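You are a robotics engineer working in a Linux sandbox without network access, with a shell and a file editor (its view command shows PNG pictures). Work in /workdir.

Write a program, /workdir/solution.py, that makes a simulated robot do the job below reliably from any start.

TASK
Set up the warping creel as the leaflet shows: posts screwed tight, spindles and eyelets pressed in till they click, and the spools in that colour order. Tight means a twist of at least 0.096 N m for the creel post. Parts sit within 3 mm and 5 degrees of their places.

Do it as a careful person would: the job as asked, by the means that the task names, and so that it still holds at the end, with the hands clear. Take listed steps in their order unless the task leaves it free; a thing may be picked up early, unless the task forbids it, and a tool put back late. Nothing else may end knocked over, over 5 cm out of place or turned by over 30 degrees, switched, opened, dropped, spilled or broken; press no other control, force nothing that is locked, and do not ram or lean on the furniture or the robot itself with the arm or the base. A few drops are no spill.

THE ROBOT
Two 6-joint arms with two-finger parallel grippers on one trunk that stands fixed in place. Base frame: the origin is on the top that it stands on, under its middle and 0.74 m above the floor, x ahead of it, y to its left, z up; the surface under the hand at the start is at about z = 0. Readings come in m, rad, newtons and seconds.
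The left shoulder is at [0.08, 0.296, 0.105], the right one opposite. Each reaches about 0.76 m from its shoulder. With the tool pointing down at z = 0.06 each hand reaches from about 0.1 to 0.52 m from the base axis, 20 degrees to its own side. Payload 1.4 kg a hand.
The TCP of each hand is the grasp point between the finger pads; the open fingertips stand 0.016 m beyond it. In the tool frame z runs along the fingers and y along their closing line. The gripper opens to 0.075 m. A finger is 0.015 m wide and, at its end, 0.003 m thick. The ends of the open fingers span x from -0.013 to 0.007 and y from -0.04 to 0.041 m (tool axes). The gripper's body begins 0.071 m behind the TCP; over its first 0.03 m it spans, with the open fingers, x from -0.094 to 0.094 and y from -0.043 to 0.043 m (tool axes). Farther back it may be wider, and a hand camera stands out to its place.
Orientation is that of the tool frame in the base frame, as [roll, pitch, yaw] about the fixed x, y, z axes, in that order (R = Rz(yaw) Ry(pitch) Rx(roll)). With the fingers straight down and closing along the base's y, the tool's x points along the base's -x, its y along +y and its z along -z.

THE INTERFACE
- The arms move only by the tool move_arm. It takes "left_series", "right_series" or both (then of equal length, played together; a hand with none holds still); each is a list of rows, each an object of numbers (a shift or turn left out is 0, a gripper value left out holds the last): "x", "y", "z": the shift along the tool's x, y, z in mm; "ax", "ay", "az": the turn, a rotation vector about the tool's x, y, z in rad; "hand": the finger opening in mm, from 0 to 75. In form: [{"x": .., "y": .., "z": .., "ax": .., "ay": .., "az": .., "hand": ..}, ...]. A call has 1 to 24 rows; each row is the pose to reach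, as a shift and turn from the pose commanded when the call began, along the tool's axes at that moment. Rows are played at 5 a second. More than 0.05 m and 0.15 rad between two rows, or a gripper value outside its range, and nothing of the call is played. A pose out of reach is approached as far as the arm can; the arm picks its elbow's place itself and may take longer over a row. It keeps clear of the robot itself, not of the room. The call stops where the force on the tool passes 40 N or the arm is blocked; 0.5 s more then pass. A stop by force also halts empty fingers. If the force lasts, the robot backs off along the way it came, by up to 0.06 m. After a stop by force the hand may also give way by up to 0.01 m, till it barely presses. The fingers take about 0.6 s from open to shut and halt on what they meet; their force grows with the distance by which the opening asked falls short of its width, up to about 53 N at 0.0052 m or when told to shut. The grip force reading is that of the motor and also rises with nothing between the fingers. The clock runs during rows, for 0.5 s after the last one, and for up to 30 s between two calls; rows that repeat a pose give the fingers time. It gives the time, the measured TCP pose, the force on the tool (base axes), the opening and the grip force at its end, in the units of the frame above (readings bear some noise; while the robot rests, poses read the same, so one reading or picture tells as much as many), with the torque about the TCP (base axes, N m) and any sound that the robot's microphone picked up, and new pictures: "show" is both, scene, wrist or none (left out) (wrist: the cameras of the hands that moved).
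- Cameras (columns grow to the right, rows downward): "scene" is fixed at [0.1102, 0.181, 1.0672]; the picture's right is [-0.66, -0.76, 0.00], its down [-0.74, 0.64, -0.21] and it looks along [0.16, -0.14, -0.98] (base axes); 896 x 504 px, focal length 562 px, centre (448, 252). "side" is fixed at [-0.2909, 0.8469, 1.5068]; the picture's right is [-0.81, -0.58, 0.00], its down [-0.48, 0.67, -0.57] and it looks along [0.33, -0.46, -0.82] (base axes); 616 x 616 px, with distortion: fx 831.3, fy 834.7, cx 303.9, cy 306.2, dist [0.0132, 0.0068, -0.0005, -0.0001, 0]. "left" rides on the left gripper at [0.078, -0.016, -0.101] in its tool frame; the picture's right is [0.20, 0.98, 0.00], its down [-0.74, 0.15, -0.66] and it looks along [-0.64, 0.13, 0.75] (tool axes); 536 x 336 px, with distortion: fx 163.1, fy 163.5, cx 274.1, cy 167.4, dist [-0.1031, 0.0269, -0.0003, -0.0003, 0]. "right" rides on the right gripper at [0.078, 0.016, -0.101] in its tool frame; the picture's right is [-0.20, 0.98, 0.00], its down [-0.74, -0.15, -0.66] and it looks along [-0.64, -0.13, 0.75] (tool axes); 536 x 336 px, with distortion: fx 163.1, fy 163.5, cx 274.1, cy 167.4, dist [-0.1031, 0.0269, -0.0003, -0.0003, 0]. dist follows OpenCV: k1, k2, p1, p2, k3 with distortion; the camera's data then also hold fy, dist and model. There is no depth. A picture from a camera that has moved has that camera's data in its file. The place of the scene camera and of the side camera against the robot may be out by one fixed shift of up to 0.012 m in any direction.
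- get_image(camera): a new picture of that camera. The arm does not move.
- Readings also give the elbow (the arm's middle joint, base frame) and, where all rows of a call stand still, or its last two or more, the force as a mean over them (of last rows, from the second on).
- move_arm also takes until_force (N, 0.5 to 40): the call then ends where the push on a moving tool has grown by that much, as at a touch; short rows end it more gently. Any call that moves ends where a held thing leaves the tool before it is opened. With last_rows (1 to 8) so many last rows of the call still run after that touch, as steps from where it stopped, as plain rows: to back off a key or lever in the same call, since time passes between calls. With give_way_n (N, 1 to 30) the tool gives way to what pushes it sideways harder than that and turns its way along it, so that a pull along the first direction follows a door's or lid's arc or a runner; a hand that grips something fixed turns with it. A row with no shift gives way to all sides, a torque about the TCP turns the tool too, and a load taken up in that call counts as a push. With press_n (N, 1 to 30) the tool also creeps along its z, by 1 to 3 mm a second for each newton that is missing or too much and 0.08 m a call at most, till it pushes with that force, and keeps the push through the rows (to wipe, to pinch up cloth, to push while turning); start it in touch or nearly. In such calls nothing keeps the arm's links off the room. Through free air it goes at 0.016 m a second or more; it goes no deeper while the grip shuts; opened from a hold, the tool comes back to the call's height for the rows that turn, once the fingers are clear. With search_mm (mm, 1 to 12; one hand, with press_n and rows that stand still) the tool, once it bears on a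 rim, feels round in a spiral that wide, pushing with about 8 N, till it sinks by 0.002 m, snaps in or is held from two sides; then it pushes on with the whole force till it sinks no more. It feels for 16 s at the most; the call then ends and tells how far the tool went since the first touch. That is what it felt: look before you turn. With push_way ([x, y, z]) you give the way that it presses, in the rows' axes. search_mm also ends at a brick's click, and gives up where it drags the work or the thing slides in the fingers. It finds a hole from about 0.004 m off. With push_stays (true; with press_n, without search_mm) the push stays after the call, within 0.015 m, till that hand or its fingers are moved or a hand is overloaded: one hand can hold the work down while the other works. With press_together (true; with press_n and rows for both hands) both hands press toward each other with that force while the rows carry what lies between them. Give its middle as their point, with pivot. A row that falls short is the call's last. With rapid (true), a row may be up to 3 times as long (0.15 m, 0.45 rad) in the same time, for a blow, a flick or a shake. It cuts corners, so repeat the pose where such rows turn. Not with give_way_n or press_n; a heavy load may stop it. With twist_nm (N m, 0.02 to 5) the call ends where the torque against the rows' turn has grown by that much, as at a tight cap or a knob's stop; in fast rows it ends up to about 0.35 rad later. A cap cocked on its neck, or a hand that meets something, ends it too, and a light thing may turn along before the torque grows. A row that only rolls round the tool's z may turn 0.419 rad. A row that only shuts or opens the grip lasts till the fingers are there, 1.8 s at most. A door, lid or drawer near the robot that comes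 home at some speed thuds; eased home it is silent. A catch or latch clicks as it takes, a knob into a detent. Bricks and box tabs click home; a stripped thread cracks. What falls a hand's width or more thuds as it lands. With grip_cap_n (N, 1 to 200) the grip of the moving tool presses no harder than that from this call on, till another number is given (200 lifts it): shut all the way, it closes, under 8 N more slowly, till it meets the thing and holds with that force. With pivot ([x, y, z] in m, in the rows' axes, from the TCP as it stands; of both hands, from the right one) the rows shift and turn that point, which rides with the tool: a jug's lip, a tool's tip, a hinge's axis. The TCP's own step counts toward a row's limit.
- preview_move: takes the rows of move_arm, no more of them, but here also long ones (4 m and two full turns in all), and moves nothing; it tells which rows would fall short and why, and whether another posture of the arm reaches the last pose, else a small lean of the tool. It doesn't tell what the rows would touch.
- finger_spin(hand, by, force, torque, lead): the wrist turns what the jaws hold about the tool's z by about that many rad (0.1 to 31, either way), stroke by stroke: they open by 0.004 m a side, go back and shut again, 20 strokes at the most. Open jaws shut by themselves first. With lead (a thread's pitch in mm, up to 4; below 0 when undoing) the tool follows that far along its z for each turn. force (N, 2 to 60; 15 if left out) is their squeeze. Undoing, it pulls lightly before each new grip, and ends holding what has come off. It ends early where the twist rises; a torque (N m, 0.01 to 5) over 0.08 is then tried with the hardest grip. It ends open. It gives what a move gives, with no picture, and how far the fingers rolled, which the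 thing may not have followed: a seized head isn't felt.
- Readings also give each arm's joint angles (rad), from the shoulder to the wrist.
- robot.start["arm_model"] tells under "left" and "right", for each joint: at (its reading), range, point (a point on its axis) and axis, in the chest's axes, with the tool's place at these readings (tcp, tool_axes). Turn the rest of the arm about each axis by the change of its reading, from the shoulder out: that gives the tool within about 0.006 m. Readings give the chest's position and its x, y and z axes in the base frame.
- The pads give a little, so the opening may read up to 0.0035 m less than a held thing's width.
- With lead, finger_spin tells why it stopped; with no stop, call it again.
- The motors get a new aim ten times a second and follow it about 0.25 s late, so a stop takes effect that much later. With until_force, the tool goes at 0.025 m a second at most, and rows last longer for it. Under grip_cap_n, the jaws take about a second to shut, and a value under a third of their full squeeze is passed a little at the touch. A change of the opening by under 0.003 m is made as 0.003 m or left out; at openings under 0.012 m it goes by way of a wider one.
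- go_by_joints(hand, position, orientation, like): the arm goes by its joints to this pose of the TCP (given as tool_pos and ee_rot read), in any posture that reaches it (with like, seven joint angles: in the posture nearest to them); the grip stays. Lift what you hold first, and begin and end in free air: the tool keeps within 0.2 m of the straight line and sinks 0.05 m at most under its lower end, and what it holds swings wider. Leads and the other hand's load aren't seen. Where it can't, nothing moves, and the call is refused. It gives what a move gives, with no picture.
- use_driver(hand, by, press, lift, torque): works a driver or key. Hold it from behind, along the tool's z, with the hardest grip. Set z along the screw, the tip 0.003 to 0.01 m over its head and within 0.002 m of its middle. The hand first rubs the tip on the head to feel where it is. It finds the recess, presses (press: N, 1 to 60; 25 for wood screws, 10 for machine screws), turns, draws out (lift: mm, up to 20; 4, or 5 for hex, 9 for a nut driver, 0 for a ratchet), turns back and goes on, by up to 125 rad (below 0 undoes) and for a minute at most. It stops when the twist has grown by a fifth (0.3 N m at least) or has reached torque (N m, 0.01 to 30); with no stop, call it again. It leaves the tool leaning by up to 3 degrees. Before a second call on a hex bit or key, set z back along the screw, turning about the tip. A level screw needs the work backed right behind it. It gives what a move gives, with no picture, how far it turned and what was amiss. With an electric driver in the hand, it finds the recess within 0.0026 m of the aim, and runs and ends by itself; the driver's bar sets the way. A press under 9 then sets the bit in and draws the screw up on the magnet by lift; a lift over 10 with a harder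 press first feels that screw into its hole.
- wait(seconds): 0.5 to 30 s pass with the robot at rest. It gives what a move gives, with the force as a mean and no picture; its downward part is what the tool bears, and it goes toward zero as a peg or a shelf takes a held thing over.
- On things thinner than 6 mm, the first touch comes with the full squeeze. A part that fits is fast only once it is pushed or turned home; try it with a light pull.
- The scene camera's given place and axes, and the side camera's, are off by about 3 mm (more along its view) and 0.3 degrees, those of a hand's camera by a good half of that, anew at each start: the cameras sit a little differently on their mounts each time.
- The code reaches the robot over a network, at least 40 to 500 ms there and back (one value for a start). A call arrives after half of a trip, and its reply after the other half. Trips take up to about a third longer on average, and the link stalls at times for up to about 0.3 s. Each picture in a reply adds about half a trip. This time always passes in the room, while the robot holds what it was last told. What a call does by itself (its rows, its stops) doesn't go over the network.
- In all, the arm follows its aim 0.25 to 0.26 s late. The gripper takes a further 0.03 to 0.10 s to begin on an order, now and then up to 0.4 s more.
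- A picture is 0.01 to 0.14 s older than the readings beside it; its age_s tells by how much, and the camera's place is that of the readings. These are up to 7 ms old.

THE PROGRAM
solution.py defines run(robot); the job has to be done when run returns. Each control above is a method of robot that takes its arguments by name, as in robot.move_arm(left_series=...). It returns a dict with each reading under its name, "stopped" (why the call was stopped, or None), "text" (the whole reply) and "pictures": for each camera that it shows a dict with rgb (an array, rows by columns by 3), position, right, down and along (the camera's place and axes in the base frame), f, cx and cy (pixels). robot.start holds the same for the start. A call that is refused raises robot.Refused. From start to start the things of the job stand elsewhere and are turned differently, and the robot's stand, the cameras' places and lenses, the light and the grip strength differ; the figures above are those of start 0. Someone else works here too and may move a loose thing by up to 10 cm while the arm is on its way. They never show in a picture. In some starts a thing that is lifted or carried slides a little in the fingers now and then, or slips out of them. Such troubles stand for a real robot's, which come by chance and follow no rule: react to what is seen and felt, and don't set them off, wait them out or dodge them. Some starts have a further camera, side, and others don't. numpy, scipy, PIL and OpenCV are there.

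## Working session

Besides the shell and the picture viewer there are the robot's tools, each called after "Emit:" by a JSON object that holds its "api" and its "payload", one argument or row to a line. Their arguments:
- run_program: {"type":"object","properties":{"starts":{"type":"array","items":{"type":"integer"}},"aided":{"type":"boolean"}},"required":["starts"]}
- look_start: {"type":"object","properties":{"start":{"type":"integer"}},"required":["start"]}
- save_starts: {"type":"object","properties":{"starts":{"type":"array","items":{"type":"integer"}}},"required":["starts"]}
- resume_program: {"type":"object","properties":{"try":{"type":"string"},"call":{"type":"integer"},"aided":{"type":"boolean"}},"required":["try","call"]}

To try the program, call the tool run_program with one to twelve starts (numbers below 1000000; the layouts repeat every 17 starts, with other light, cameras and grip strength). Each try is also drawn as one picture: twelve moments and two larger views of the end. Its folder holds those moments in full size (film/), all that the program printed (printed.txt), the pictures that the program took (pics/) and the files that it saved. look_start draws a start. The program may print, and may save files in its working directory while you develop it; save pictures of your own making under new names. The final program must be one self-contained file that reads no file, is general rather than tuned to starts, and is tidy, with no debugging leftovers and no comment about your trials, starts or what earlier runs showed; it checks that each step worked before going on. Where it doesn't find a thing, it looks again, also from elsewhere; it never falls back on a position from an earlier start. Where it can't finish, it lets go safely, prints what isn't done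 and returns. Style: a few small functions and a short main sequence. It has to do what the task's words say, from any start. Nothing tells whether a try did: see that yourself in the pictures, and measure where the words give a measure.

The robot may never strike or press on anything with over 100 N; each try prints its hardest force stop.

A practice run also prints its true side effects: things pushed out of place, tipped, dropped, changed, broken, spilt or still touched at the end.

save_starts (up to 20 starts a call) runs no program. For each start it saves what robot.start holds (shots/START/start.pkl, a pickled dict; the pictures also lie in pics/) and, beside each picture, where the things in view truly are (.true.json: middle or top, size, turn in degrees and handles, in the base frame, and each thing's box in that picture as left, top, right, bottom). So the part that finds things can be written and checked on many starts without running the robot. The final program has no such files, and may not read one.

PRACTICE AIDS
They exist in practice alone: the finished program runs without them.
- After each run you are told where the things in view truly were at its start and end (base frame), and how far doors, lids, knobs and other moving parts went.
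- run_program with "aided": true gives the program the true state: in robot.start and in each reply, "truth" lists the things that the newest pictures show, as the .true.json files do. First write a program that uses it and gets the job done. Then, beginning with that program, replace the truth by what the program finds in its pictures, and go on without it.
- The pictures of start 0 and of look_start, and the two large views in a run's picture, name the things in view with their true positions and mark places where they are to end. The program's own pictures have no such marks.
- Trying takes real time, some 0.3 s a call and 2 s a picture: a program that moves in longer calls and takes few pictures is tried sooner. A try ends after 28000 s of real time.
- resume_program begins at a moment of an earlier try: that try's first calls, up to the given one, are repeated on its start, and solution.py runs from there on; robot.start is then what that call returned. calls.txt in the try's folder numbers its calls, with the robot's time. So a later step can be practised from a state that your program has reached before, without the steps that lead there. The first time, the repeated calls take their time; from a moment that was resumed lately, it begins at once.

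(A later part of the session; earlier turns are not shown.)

```bash
cd /workdir; ls; wc -l src/*
```

```text
__pycache__
aid.py
arm0.py
cam.py
cmp.py
d1.py
d10.py
d11.py
d12.py
d13.py
d2.py
d3.py
d4.py
d5.py
d6.py
d7.py
d8.py
d9.py
data
dev.py
devrun.py
dims.py
ds.py
e1.py
e2.py
gv.py
kin.py
last.sh
mont.py
old_g_skill.txt
ov.py
pics
runs
shots
show.py
solution.py
src
start0
study.py
study2.py
study3.py
study4.py
study5.py
t1.py
t2.py
tr.py
v
vis.py
      0 src/__pycache__
     97 src/a_geo.py
    219 src/b_shape.py
    209 src/c2_find.py
    322 src/c_track.py
    157 src/d_arm.py
    142 src/e_plan.py
    203 src/f_grasp.py
    233 src/g_look.py
    275 src/h_skill.py
     16 src/i_main.py
   1873 total
```

```bash
cd /workdir; cat src/a_geo.py src/b_shape.py
```

```text
import itertools
from collections import namedtuple
from functools import cached_property

import cv2
import numpy as np
from scipy.sparse.csgraph import dijkstra
from scipy.spatial.transform import Rotation

# ---------------------------------------------------------------- geometry and kinematics

X, Y, Z = np.eye(3)
MM, DEG = 0.001, np.pi / 180
inv, norm = np.linalg.inv, np.linalg.norm


def unit(v):
    return v / np.maximum(norm(v, axis=-1, keepdims=True), 1e-12)


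def pose(shift=(0, 0, 0), turn=(0, 0, 0)):
    """4x4 pose(s) from shift(s) and rotation vector(s)."""
    shift, turn = np.broadcast_arrays(np.asarray(shift, float), np.asarray(turn, float))
    out = np.zeros(shift.shape[:-1] + (4, 4))
    out[..., :3, :3] = Rotation.from_rotvec(turn.reshape(-1, 3).copy()).as_matrix().reshape(out[..., :3, :3].shape)
    out[..., :3, 3], out[..., 3, 3] = shift, 1
    return out


def frame(origin, x, z):
    """Pose with this z axis and its x axis as near to x as can be."""
    z = unit(np.asarray(z, float))
    y = unit(np.cross(z, x))
    return np.vstack([np.column_stack([np.cross(y, z), y, z, origin]), [0, 0, 0, 1]])


def twist(m):
    """Shift and rotation vector of a pose."""
    return np.r_[m[:3, 3], Rotation.from_matrix(m[:3, :3]).as_rotvec()]


def apply(m, points):
    return np.asarray(points, float) @ np.swapaxes(m[..., :3, :3], -1, -2) + (m[..., None, :3, 3] if m.ndim > 2 else m[:3, 3])


def about_z(angles):
    return pose((0, 0, 0), Z * np.asarray(angles)[..., None])


def heading(angle):
    return np.stack([np.cos(angle), np.sin(angle), np.zeros_like(angle)], -1)


SHOULDER = {'left': np.array([0.06, 0.3, 0.105]), 'right': np.array([0.06, -0.3, 0.105])}
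AXES = np.array([Z, Y, Y, Y, -Z, X])
LINKS = np.array([[0, 0, 0], [0.02, 0, 0], [0, 0, 0.264], [0.245, 0, 0.06], [0.074, 0, 0], [0, 0, 0]])
TOOL = frame([0.1663, 0, -0.044], -Z, X)
LOW = np.array([-2.5, -1.536, -1.536, -1.536, -1.536, -2.059])
HIGH = np.array([2.5, 2.059, 1.45, 1.536, 1.536, 2.059])


def link_frames(q, side):
    """Frames of the six links and of the tool at joint angles q (..., 6)."""
    q = np.asarray(q, float)
    m, out = pose(SHOULDER[side]), []
    for i in range(6):
        m = m @ pose(LINKS[i], q[..., i, None] * AXES[i])
        out.append(m)
    return out + [m @ TOOL]


def forward(q, side):
    return link_frames(q, side)[-1]


def inverse(m, side):
    """Joint angles (elbow up) for tool pose(s) m; NaN where out of reach."""
    x, z = m[..., :3, 0], m[..., :3, 2]
    wrist = m[..., :3, 3] + TOOL[2, 3] * x - TOOL[0, 3] * z - SHOULDER[side]
    yaw = np.arctan2(wrist[..., 1], wrist[..., 0])
    c, s = np.cos(yaw), np.sin(yaw)
    pitch = np.arctan2(-z[..., 2], z[..., 0] * c + z[..., 1] * s)
    out = np.hypot(wrist[..., 0], wrist[..., 1]) - LINKS[1, 0] - LINKS[4, 0] * np.cos(pitch)
    up = wrist[..., 2] + LINKS[4, 0] * np.sin(pitch)
    a, b, d = norm(LINKS[2]), norm(LINKS[3]), np.hypot(out, up)
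    with np.errstate(invalid='ignore'):
        shoulder = np.arctan2(out, up) - np.arccos((a * a + d * d - b * b) / (2 * a * d))
        elbow = np.arccos((d * d - a * a - b * b) / (2 * a * b)) - np.arctan2(LINKS[3, 0], LINKS[3, 2])
    top = np.stack([np.sin(pitch) * c, np.sin(pitch) * s, np.cos(pitch)], -1)
    return np.stack([yaw, shoulder, elbow, (pitch - shoulder - elbow + np.pi) % (2 * np.pi) - np.pi,
                     np.arcsin(np.clip(z[..., 0] * s - z[..., 1] * c, -1, 1)),
                     np.arctan2(-(np.cross(top, x) * z).sum(-1), -(top * x).sum(-1))], -1)


def joint_room(q):
    """Angle left to the nearest joint limit; negative if beyond it or out of reach."""
    return np.nan_to_num(np.minimum(q - LOW, HIGH - q).min(-1), nan=-1)
from a_geo import *

# ---------------------------------------------------------------- shapes of the things

PALETTE = {'table': (70, 95, 75), 'cherry': (172, 98, 55), 'birch': (178, 152, 108), 'china': (215, 205, 195),
           'label': (205, 192, 165), 'hole': (40, 25, 15), 'blue': (35, 68, 140), 'white': (195, 180, 145),
           'red': (160, 35, 25), 'yellow': (205, 150, 20), 'unknown': (0, 0, 0)}
COLOUR = {name: i for i, name in enumerate(PALETTE)}
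ROW = (0.099, 0.033, -0.033, -0.099)
POST_ROW = (0.142, -0.142)
BASE_TOP, POST_HEIGHT, RAIL_HEIGHT, TRAY_FLOOR = 0.034, 0.152, 0.02, 0.008


class Shape:
    """Solid boxes and rods (about the z axis), with the edges that show in a picture."""

    def __init__(self, colour, spacing=4 * MM):
        self.colour, self.spacing, self.seen = COLOUR[colour], spacing, colour != 'unknown'
        self.boxes, self.rods, self.edges = [], [], np.zeros((0, 13))

    def edge(self, points, tangent, face_a, face_b, mark=-1):
        rows = np.hstack(np.broadcast_arrays(points, tangent, face_a, face_b))
        self.edges = np.vstack([self.edges, np.c_[rows, np.full(len(rows), mark)]])

    def line(self, a, b, face_a, face_b, mark=-1):
        n = max(2, int(norm(b - a) / self.spacing))
        self.edge(a + (b - a) * ((np.arange(n) + 0.5) / n)[:, None], unit(b - a), face_a, face_b, mark)

    def outline(self, lo, hi, z, mark=-1, side=0):
        corners = np.array([[lo[0], lo[1], z], [hi[0], lo[1], z], [hi[0], hi[1], z], [lo[0], hi[1], z]])
        for a, b in zip(corners, np.roll(corners, -1, 0)):
            outward = np.cross(unit(b - a), Z)
            self.line(a, b, outward if side else Z, side * Z if side else Z, mark)
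        return corners

    def box(self, lo, hi, solid=True, seen=True):
        if solid:
            self.boxes.append(np.array([lo, hi], float))
        if seen:
            self.outline(lo, hi, hi[2], side=1)
            for corner in self.outline(lo, hi, lo[2], side=-1):
                sign = np.sign(corner - np.add(lo, hi) / 2)
                self.line(corner, corner + Z * (hi[2] - lo[2]), X * sign, Y * sign)
        return self

    def circle(self, centre, radius, side=0, mark=-1):
        n = int(np.clip(4 * np.pi * radius / self.spacing, 12, 28))
        out = np.array([heading(a) for a in np.arange(n) * 2 * np.pi / n])
        self.edge(centre + radius * out, np.cross(Z, out), out if side else Z, side * Z if side else Z, mark)

    def rod(self, z0, z1, radius, bevel=0.0):
        self.rods.append(np.array([z0, z1, radius, bevel]))
        self.circle(z0 * Z, radius - bevel, side=-1)
        self.circle(z1 * Z, radius - bevel, side=1)
        return self

    def holes(self, places, z, radius):
        for x, y in places:
            self.circle(np.array([x, y, z - 0.3 * MM]), radius, mark=COLOUR['hole'])
        return self

    def flanks(self, eye):
        """Edge points where the rods turn away from an eye at this place."""
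        rows = [self.edges[:0]]
        for z0, z1, radius, bevel in self.rods:
            n = max(2, int((z1 - z0) / self.spacing))
            heights = np.interp((np.arange(n) + 0.5) / n, [0, 1], [z0 + bevel, z1 - bevel])
            swing = np.arccos(min(1, radius / max(np.hypot(eye[0], eye[1]), 1e-9)))
            for sign in (1, -1):
                out = heading(np.arctan2(eye[1], eye[0]) + sign * swing)
                rows.append(np.c_[radius * out + heights[:, None] * Z,
                                  np.tile(np.r_[Z, unit(eye * [1, 1, 0]), out, -1], (n, 1))])
        return np.vstack(rows)

    def edges_from(self, eye):
        """Edge points that face an eye at this place: point, tangent, two face normals and mark."""
        rows = np.vstack([self.edges, self.flanks(eye)])
        sight = unit(eye - rows[:, :3])
        return rows[np.maximum((sight * rows[:, 6:9]).sum(1), (sight * rows[:, 9:12]).sum(1)) > 0.12]

    @cached_property
    def sketch(self):
        """A few points of the outline as seen from along x; each tangent is as long as the piece that it stands for."""
        rows = np.vstack([self.edges, self.flanks(9 * X)])
        if self.rods:
            rows = rows[self.distance(rows[:, :3] + MM * (rows[:, 6:9] + rows[:, 9:12])) > 0]
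            rows[:, 3:6] *= np.where(rows[:, 5:6] == 0, np.hypot(rows[:, :1], rows[:, 1:2]).clip(0, 0.02) * 0.3 / self.spacing, 1)
        every = len(rows) // 70 + 1
        rows[:, 3:6] *= every * self.spacing
        return rows[::every]

    @cached_property
    def core(self):
        """A few points well inside the rods."""
        return np.array([Z * (z0 + share * (z1 - z0)) + 0.55 * radius * heading(8 * share + i)
                         for i, (z0, z1, radius, _) in enumerate(self.rods) for share in (0.2, 0.5, 0.8)])

    def distance(self, p):
        """Signed distance of points from the solid."""
        best = np.full(p.shape[:-1], 9.0)
        for lo, hi in self.boxes:
            d = np.maximum(lo - p, p - hi)
            best = np.minimum(best, norm(np.maximum(d, 0), axis=-1) + np.minimum(d.max(-1), 0))
        for z0, z1, radius, _ in self.rods:
            a, b = np.hypot(p[..., 0], p[..., 1]) - radius, np.maximum(z0 - p[..., 2], p[..., 2] - z1)
            best = np.minimum(best, np.hypot(np.maximum(a, 0), np.maximum(b, 0)) + np.minimum(np.maximum(a, b), 0))
        return best

    def entry(self, eye, rays, skin=0.0):
        """How far rays from an eye run till they enter the solid less its skin; inf if they miss."""
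        best = np.full(len(rays), np.inf)
        rays = np.where(np.abs(rays) < 1e-9, 1e-9, rays)
        for lo, hi in self.boxes:
            a, b = (lo + skin - eye) / rays, (hi - skin - eye) / rays
            near, far = np.minimum(a, b).max(1), np.maximum(a, b).min(1)
            best = np.where((near < far) & (near > 0), np.minimum(best, near), best)
        for z0, z1, radius, bevel in self.rods:
            flat = rays[:, 0] ** 2 + rays[:, 1] ** 2
            middle = -(rays[:, :2] @ eye[:2]) / flat
            square = middle ** 2 - (eye[:2] @ eye[:2] - (radius - skin - bevel * (skin > 0)) ** 2) / flat
            half = np.sqrt(np.maximum(square, 0))
            a, b = (z0 + skin - eye[2]) / rays[:, 2], (z1 - skin - eye[2]) / rays[:, 2]
            near, far = np.maximum(middle - half, np.minimum(a, b)), np.minimum(middle + half, np.maximum(a, b))
            best = np.where((near < far) & (near > 0), np.minimum(best, near), best)
        return best

    @cached_property
    def balls(self):
        """Balls (x, y, z, radius) that roughly fill the solid."""
        balls = [(*point, 0) for point in self.edges[::2, :3]]
        for z0, z1, radius, _ in self.rods:
            if z1 - z0 > 2 * radius:
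                balls += [(0, 0, z, radius) for z in np.linspace(z0 + radius, z1 - radius, int((z1 - z0) / radius))]
        return np.array(balls)

    @cached_property
    def bounds(self):
        return np.array([f(np.vstack(self.boxes + [[[-r, -r, a], [r, r, b]] for a, b, r, _ in self.rods]), 0)
                         for f in (np.min, np.max)])


def tray_shape(half_length, block, holes, hole_radius):
    shape, (a, b), rim, top = Shape('birch', 6 * MM), (half_length, 0.11), 0.005, 0.012
    shape.box((-a, -b, 0), (a, b, top), solid=False).box((-a, -b, 0), (a, b, TRAY_FLOOR), seen=False)
    for lo, hi in (((-a, -b), (rim - a, b)), ((a - rim, -b), (a, b)), ((-a, -b), (a, rim - b)), ((-a, b - rim), (a, b))):
        shape.box((*lo, 0), (*hi, top), seen=False)
    return shape.box(*block).holes(holes, block[1][2], hole_radius)


def base_shape():
    shape = Shape('cherry', 5 * MM).box((-0.06, -0.16, 0), (0.06, 0.16, BASE_TOP))
    return shape.holes([(0, y) for y in ROW], BASE_TOP, 0.004).holes([(0, y) for y in POST_ROW], BASE_TOP, 0.0034)


def label_shape():
    shape, lo, hi = Shape('label', 5 * MM), (-0.0548, -0.04, BASE_TOP), (-0.0366, 0.04, BASE_TOP + 0.0008)
    shape.box(lo, hi, seen=False).outline(lo, hi, hi[2])
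    return shape


def leaflet_shape():
    shape = Shape('label', 12 * MM)
    shape.box((0, -0.21, 0), (0.002, 0.21, 0.297), seen=False)
    for left, right, low, high in ((0.21, -0.21, 0, 0.297), (0.1008, -0.1008, 0.138, 0.2666), (-0.1046, -0.196, 0.046, 0.08)):
        corners = np.array([(0, left, low), (0, right, low), (0, right, high), (0, left, high)])
        for a, b in zip(corners, np.roll(corners, -1, 0)):
            shape.line(a, b, -X, -X)
    return shape


POST_PLACES = ((0.045, 0), (0.045, -0.07))
SPINDLE_PLACES = tuple((x, y) for x in (-0.115, -0.045) for y in (0, -0.07))
EYELET_PLACES = tuple((-0.105, y) for y in (-0.069, -0.023, 0.023, 0.069))
SHAPES = {
    'base': base_shape(),
    'label': label_shape(),
    'spindle board': tray_shape(0.165, ((-0.14, -0.092, TRAY_FLOOR), (0.07, 0.022, 0.028)), SPINDLE_PLACES, 0.0043),
    'spool board': tray_shape(0.14, ((-0.125, -0.09, TRAY_FLOOR), (-0.085, 0.09, 0.026)), EYELET_PLACES, 0.0065),
    'rail': Shape('cherry').box((-0.156, -0.015, 0), (0.156, 0.015, RAIL_HEIGHT))
                           .holes([(x, 0) for x in ROW], RAIL_HEIGHT, 0.0059),
    'post': Shape('cherry').rod(-0.01, 0, 0.003).rod(0, POST_HEIGHT, 0.0099).rod(POST_HEIGHT, 0.162, 0.0045),
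    'spindle': Shape('birch', 3 * MM).rod(-0.016, 0, 0.004).rod(0, 0.005, 0.014).rod(0.005, 0.091, 0.006),
    'eyelet': Shape('china', 2 * MM).rod(-0.014, 0, 0.006).rod(0, 0.012, 0.0095),
    'leaflet': leaflet_shape(),
    'wall': Shape('unknown').box((0.15, -1, 0), (0.5, 1, 1), seen=False),
    'unseen': Shape('unknown').box((0.2, -1, 0), (1, 1, 0.2), seen=False).box((0.48, -1, 0), (1, 1, 0.3), seen=False)
                              .box((0.58, -1, 0), (1, 1, 1), seen=False),
    'mast': Shape('unknown').rod(0, 0.03, 0.06).rod(0, 1, 0.03),
    'foot': Shape('unknown').box((-0.04, -0.1, 0), (0.04, 0.1, 0.022), seen=False).rod(0, 0.15, 0.042),
    **{colour: Shape(colour).rod(0, 0.072, 0.023, 0.002).holes([(0, 0)], 0.072, 0.007)
       for colour in ('blue', 'white', 'red', 'yellow')},
}


def finger_balls():
    """Balls (x, y, z, radius) that fill one finger, y counted from its pad."""
    balls, z = [], 0.0135
    while z > -0.066:
        radius = np.interp(z, [-0.06, 0.015], [0.0115, 0.0017])
        lo = np.interp(z, [-0.066, -0.05, -0.035, 0.015], [-0.096, -0.07, -0.052, -0.009]) + radius
        hi = 0.006 - radius
        balls += [(x, radius + 0.055 * (0.015 - z), z, radius) for x in np.linspace(lo, hi, 2 + int((hi - lo) / (1.6 * radius + MM)))]
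        z -= 1.3 * radius + MM
    return np.array(balls)


FINGER = finger_balls()
PALM = np.array([(x, y, -0.083, 0.012) for x in np.linspace(-0.086, -0.004, 5) for y in np.linspace(-0.038, 0.038, 5)]
                + [(x, y, -0.072, 0.011) for x in (-0.008, -0.04, -0.07) for y in np.linspace(-0.03, 0.03, 4)]
                + [(-0.044, 0, z, 0.032) for z in (-0.11, -0.135, -0.16)] + [(-0.08, 0, -0.11, 0.022)]
                + [(x, 0, -0.123 + 0.13 * x, 0.013) for x in np.linspace(-0.005, 0.065, 5)])
LINK_BALLS = {1: np.array([(0, 0, z, 0.045) for z in np.linspace(0.08, 0.264, 4)]),
              2: np.array([(0.245 * t, 0, 0.06, 0.04) for t in np.linspace(0, 1, 6)]),
              3: np.array([(0.035, 0, 0.03, 0.045), (0.074, 0, 0.06, 0.04), (0.074, 0, 0, 0.036)])}


def hand_balls(side, opening):
    finger = FINGER + [0, opening / 2, 0, 0]
    return np.vstack([finger, finger * [1, -1, 1, 1], PALM, [0.086, -0.017 if side == 'left' else 0.017, -0.11, 0.018]])
```

```bash
cd /workdir; cat src/c_track.py
```

```text
from b_shape import *

# ---------------------------------------------------------------- the model of the work place


def spread(*values):
    """Standard deviations of a pose: three in mm, three in degrees."""
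    return np.array(values) * np.repeat([MM, DEG], 3)


class Node:
    """A pose, given against a parent, whose uncertainty the world keeps; a thing if it has a kind."""

    def __init__(self, world, local=None, sigma=(0,) * 6, parent=None, kind=None):
        self.world, self.parent, self.kind, self.shape = world, parent, kind, SHAPES.get(kind)
        self.known, self.local, self.trust, self.tries = local is not None, np.eye(4) if local is None else local, 0, 0
        self.slots = world.enrol(self, sigma)

    @property
    def pose(self):
        return self.local if self.parent is None else self.parent.pose @ self.local

    def shift(self, step):
        self.local = self.local @ pose(step[:3], step[3:])

    def sensitivity(self):
        """Twist of the node, in its own axes, for each of its unknowns."""
        return np.eye(6)

    def lineage(self):
        return [self] + (self.parent.lineage() if self.parent else [])

    def place(self, where, sigma, parent=None, axes=None):
        """Start anew at this pose in the world, now riding on parent; sigma holds about the frame axes."""
        self.parent, self.local = parent, where if parent is None else inv(parent.pose) @ where
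        self.known, self.trust = True, 0
        self.world.forget(self, 0, np.zeros(6))
        self.world.doubt(self, sigma, where if axes is None else axes)


class World:
    """All nodes, with one covariance of their errors: a Kalman filter that is fed with edges from pictures."""

    def __init__(self):
        self.nodes, self.cov = [], np.zeros((0, 0))

    @property
    def things(self):
        return [node for node in self.nodes if node.shape and node.known]

    @property
    def seen(self):
        return [thing for thing in self.things if thing.shape.seen]

    def enrol(self, node, sigma):
        start, n = len(self.cov), len(sigma)
        self.nodes.append(node)
        self.cov = np.pad(self.cov, (0, n))
        self.cov[start:, start:] = np.diag(np.square(sigma))
        return np.arange(start, start + n)

    def forget(self, node, keep, sigma):
        """Scale what is known of a node's error by keep and add fresh doubt."""
        self.cov[node.slots] *= keep
        self.cov[:, node.slots] *= keep
        self.cov[node.slots, node.slots] += np.square(sigma)

    def doubt(self, node, sigma, axes):
        """Add doubt about a node's pose that holds along and about the axes of a frame."""
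        m = inv(node.pose) @ axes
        turn = m[:3, :3]
        root = np.block([[turn, np.cross(m[:3, 3], turn.T).T], [np.zeros((3, 3)), turn]]) * sigma
        self.cov[np.ix_(node.slots, node.slots)] += root @ root.T

    def jacobian(self, node, points, directions):
        """How far points fixed to a node move along the directions, for each unknown."""
        rows = np.zeros((len(points), len(self.cov)))
        for link in node.lineage() if node else []:
            m = link.pose
            moment = np.cross(points - m[:3, 3], directions)
            rows[:, link.slots] = np.hstack([directions @ m[:3, :3], moment @ m[:3, :3]]) @ link.sensitivity()
        return rows

    def shift(self, step):
        for node in self.nodes:
            node.shift(step[node.slots])

    def cast(self, eye, rays, skin=0.0):
        """Distance and colour of the first thing that each ray meets."""
        with np.errstate(divide='ignore'):
            depth = np.where(rays[:, 2] < 0, -(eye[2] + skin) / rays[:, 2], np.inf)
        colour = np.where(depth < 0.9, COLOUR['table'], COLOUR['unknown'])
        for thing in self.seen:
            m = thing.pose
            entry = thing.shape.entry((eye - m[:3, 3]) @ m[:3, :3], rays @ m[:3, :3], skin)
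            colour, depth = np.where(entry < depth, thing.shape.colour, colour), np.minimum(entry, depth)
        return depth, colour

    def state(self):
        return self.cov.copy(), [(node, dict(vars(node))) for node in self.nodes]

    def restore(self, state):
        self.cov = state[0].copy()
        for node, values in state[1]:
            vars(node).update(values)

    def descend(self, view, things, moved, widths):
        """From a first step on, move all nodes till the edges of the things lie on those in the view."""
        after = self.cov
        self.shift(moved)
        for width in widths:
            edges = Edges(self, view.follow(), things).search(int(2.5 * width + 1))
            for _ in range(4):
                points = edges.points()
                miss, trust = edges.match(edges.offsets(points), width)
                rows, weight = edges.jacobian(points), trust * edges.share / max(0.6 * width, 0.5) ** 2
                information = rows.T @ (rows * weight[:, None])
                after = np.linalg.solve(np.eye(len(moved)) + self.cov @ information, self.cov)
                step = after @ (rows.T @ (weight * miss) + information @ moved) - moved
                self.shift(step)
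                view.follow()
                moved = moved + step
        self.cov = (after + after.T) / 2
        return Edges(self, view, things).tally()

    def first_steps(self, view, things):
        """A few steps, drawn from the present doubt, that bring most edges near those in the view."""
        edges, (values, vectors) = Edges(self, view, things), np.linalg.eigh(self.cov)
        draws = np.random.default_rng(0).normal(size=(2500, len(values))) @ (1.4 * vectors * np.sqrt(np.maximum(values, 0))).T
        offsets = draws @ edges.jacobian(edges.points()).T
        doubt = np.sqrt(np.square(offsets).mean()) if offsets.size else 0
        if doubt < 2.5:
            return []
        edges.search(int(min(3 * doubt, 45)), 8)
        merit = np.array([edges.match(row, 0.3 * doubt)[1] @ edges.share for row in offsets])
        steps = []
        for _ in range(4):
            steps.append(draws[merit.argmax()])
            merit[np.square(offsets - offsets[merit.argmax()]).mean(1) < (0.4 * doubt) ** 2] = 0
        return steps

    def fit(self, view, things):
        """Bring the model into line with a view, if it can be; gives for each thing its outline expected and shown."""
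        before, steps, tries = self.state(), self.first_steps(view, things), []
        for step in [np.zeros(len(self.cov))] + steps:
            tries.append((self.descend(view, things, step, (6, 3, 1.5, 0.7) if steps else (3, 1.5, 0.7)), self.state()))
            self.restore(before)
        tally, after = max(tries, key=lambda one: one[0].sum(0) @ [-0.2, 1])
        view.fitted = tally.sum(0) @ [-0.3, 1] > 3
        self.restore(after if view.fitted else before)
        view.follow()
        return dict(zip(things, tally))


class View:
    """One picture, taken by the camera at a node."""

    def __init__(self, picture, camera, mask=None):
        self.rgb, self.camera = picture['rgb'], camera
        self.log = np.log(self.rgb.astype(np.float32) + 12)
        self.focal = np.array([picture['f'], picture.get('fy', picture['f'])])
        self.centre = np.array([picture['cx'], picture['cy']]) - 0.5
        self.dist = np.array(picture.get('dist', np.zeros(5)), float)
        self.mask = np.zeros(self.rgb.shape[:2], np.uint8) if mask is None else mask
        self.pose = camera.pose

    def follow(self):
        if self.camera:
            self.pose = self.camera.pose
        return self

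    @cached_property
    def cast(self):
        """The colour of the light, judged by the green table."""
        green = self.log[..., 1] > np.maximum(self.log[..., 0], self.log[..., 2]) + 0.03
        green = cv2.erode((green & (self.mask == 0)).astype(np.uint8), np.ones((9, 9))) > 0
        return np.median(self.log[green], 0) - LEVELS[COLOUR['table']] if green.sum() > 200 else np.zeros(3, np.float32)

    def balanced(self):
        return cv2.GaussianBlur(self.log, (0, 0), 0.8) - self.cast

    def table(self):
        """The pixels that show bare table."""
        like = norm(chroma(self.balanced()) - TINTS[COLOUR['table']], axis=2) < 0.1
        return cv2.erode((like & (self.mask == 0)).astype(np.uint8), np.ones((3, 3)))

    def hide(self, balls):
        """Mask what these balls cover."""
        size = balls[:, 3] / norm(balls[:, :3] - self.pose[:3, 3], axis=1) * self.focal[0] * 1.05 + 2.5
        for pixel, radius in zip(self.project(balls[:, :3]), size):
            if np.abs(pixel).max() < 2000:
                cv2.circle(self.mask, tuple(np.rint(pixel).astype(int)), int(radius + 0.5), 1, -1)

    def project(self, points):
        local = (points - self.pose[:3, 3]) @ self.pose[:3, :3]
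        depth = np.maximum(local[..., 2], 0.25 * norm(local, axis=-1) + 1e-9)
        x, y = local[..., 0] / depth, local[..., 1] / depth
        k1, k2, p1, p2, k3 = self.dist
        r = x * x + y * y
        gain = 1 + r * (k1 + r * (k2 + r * k3))
        pixels = np.stack([x * gain + 2 * p1 * x * y + p2 * (r + 2 * x * x),
                           y * gain + p1 * (r + 2 * y * y) + 2 * p2 * x * y], -1) * self.focal + self.centre
        return np.where((local[..., 2] < depth)[..., None], -1e4, pixels)

    def rays(self, pixels):
        flat = ((pixels - self.centre) / self.focal).reshape(-1, 2)
        if flat.size:
            flat = cv2.undistortPointsIter(flat[:, None], np.eye(3), self.dist, None, None, (cv2.TERM_CRITERIA_COUNT, 25, 0))[:, 0]
        return unit(np.c_[flat, np.ones(len(flat))]) @ self.pose[:3, :3].T

    def sample(self, image, pixels, mode=cv2.INTER_LINEAR):
        out = np.zeros(pixels.shape[:-1] + image.shape[2:], image.dtype)
        if out.size:
            maps = pixels.astype(np.float32).reshape(len(pixels), -1, 2)
            out.flat = cv2.remap(image, maps[..., 0], maps[..., 1], mode, borderMode=cv2.BORDER_REPLICATE)
        return out

    def shows(self, pixels, border=3):
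        size = np.array(self.rgb.shape[1::-1])
        inside = ((pixels >= border) & (pixels < size - border)).all(-1)
        column, row = np.moveaxis(np.clip(np.rint(pixels), 0, size - 1).astype(int), -1, 0)
        return inside & (self.mask[row, column] == 0)


def chroma(log):
    """The part of a log colour that shade doesn't change."""
    return log - log.mean(-1, keepdims=True)


LEVELS = np.log(np.array(list(PALETTE.values()), np.float32) + 12)
TINTS = chroma(LEVELS)


class Edges:
    """The edge points of some things that a view should show, and the edges that it does show near them."""

    def __init__(self, world, view, things):
        self.world, self.view, self.things = world, view, things
        eye, rows, owner = view.pose[:3, 3], [], []
        for i, thing in enumerate(things):
            m = thing.pose
            local = thing.shape.edges_from(apply(inv(m), eye))
            rows.append(np.c_[local[:, :3], apply(m, local[:, :3]), local[:, 3:6] @ m[:3, :3].T, local[:, 12]])
            owner += [i] * len(local)
        rows, owner = np.vstack(rows), np.array(owner, int)
        pixels = view.project(rows[:, 3:6])
        along = view.project(rows[:, 3:6] + MM * rows[:, 6:9]) - pixels
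        keep = view.shows(pixels) & (norm(along, axis=1) > 0.08) & (norm(along, axis=1) < 9)
        sight = rows[keep, 3:6] - eye
        keep[keep] = world.cast(eye, unit(sight), 0.4 * MM)[0] > norm(sight, axis=1) - 0.2 * MM
        self.local, self.owner, self.pixels = rows[keep, :3], owner[keep], pixels[keep]
        self.normal = unit(along[keep]) @ [[0, 1], [-1, 0]]
        self.mark = rows[keep, 9].astype(int)
        self.outward = np.sign(((view.project(rows[keep, 3:6] + MM * np.cross(rows[keep, 6:9], Z)) - self.pixels)
                                * self.normal).sum(1))
        spacing = np.array([thing.shape.spacing for thing in things])[self.owner]
        self.length = norm(along[keep], axis=1) * spacing / MM
        self.share = np.clip(self.length / 6, 0.15, 1)

    def points(self):
        out = np.zeros_like(self.local)
        for i, thing in enumerate(self.things):
            out[self.owner == i] = apply(thing.pose, self.local[self.owner == i])
        return out

    def offsets(self, points):
        """How far across its edge each point now lies from where the search began, in pixels."""
        return ((self.view.project(points) - self.pixels) * self.normal).sum(1)

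    def jacobian(self, points):
        slope = np.stack([self.offsets(points + 1e-5 * axis) for axis in (X, Y, Z)], 1)
        slope = (slope - self.offsets(points)[:, None]) / 1e-5
        rows = -self.world.jacobian(self.view.camera, points, slope)
        for i, thing in enumerate(self.things):
            mine = self.owner == i
            rows[mine] += self.world.jacobian(thing, points[mine], slope[mine])
        return rows

    def search(self, reach, count=5):
        """Keep the best few edges within reach of each point, rated by strength and by the colours on their sides."""
        view, steps = self.view, np.arange(-reach - 2.5, reach + 2.6, 0.5)
        line = self.pixels[:, None] + steps[:, None] * self.normal[:, None]
        along = (self.normal @ [[0, 1], [-1, 0]])[:, None]
        profile = sum(view.sample(view.log, line + k * along) for k in (-0.8, 0, 0.8)) / 3
        value = np.exp(profile)
        strength = norm((value[:, 6:-4] - value[:, 4:-6]), axis=2)
        change = (profile[:, 8:-2] + profile[:, 10:] - profile[:, 2:-8] - profile[:, :-10]) / 2
        contrast = norm(profile[:, 7:-3] - profile[:, 3:-7], axis=2)
        rating = contrast ** 2 / (contrast ** 2 + 0.13 ** 2) * self.colour_match(change) * view.shows(line[:, 5:-5], 1)
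        before, peak, after = strength[:, :-2], strength[:, 1:-1], strength[:, 2:]
        rating = np.where((peak > before) & (peak >= after), rating[:, 1:-1], 0)
        place = steps[6:-6] + 0.25 * (after - before) / np.maximum(2 * peak - before - after, 1e-6)
        best = np.argsort(-rating, 1)[:, :count]
        self.found, self.rating = np.take_along_axis(place, best, 1), np.take_along_axis(rating, best, 1)
        return self

    def colour_match(self, change):
        eye = self.view.pose[:3, 3]
        sides = [self.world.cast(eye, self.view.rays(self.pixels + k * self.normal))[1] for k in (-1.2, 1.2)]
        for side, sign in zip(sides, (-1, 1)):
            inner = (self.mark >= 0) & (self.outward == -sign)
            side[inner] = self.mark[inner]
        wanted = TINTS[sides[1]] - TINTS[sides[0]]
        miss = norm(chroma(change) - wanted[:, None], axis=2) / (0.13 + 0.45 * norm(wanted, axis=1))[:, None]
        match = np.exp(-0.5 * miss ** 2)
        match[(sides[0] == COLOUR['unknown']) | (sides[1] == COLOUR['unknown'])] = 0.6
        hole = self.mark == COLOUR['hole']
        match[hole] = np.clip(change[hole].mean(2) * self.outward[hole, None] / 0.3, 0, 1)
        self.share = self.share * np.where((sides[0] == sides[1]) & ~hole, 0.5, 1)
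        return match

    def match(self, offsets, width):
        """For each point the miss to its likeliest edge, and how far that edge is to be trusted."""
        miss = self.found - offsets[:, None]
        trust = self.rating / (1 + (miss / np.reshape(width, (-1, 1))) ** 2) ** 2
        best = trust.argmax(1)[:, None]
        return np.take_along_axis(miss, best, 1)[:, 0], np.take_along_axis(trust, best, 1)[:, 0]

    def tally(self):
        """For each thing the length of outline that the view should show, and how much of it it does show."""
        trust = self.search(3).match(np.zeros(len(self.pixels)), 1.0)[1]
        return np.stack([np.bincount(self.owner, self.share * part, len(self.things)) for part in (1, trust)], 1)
```

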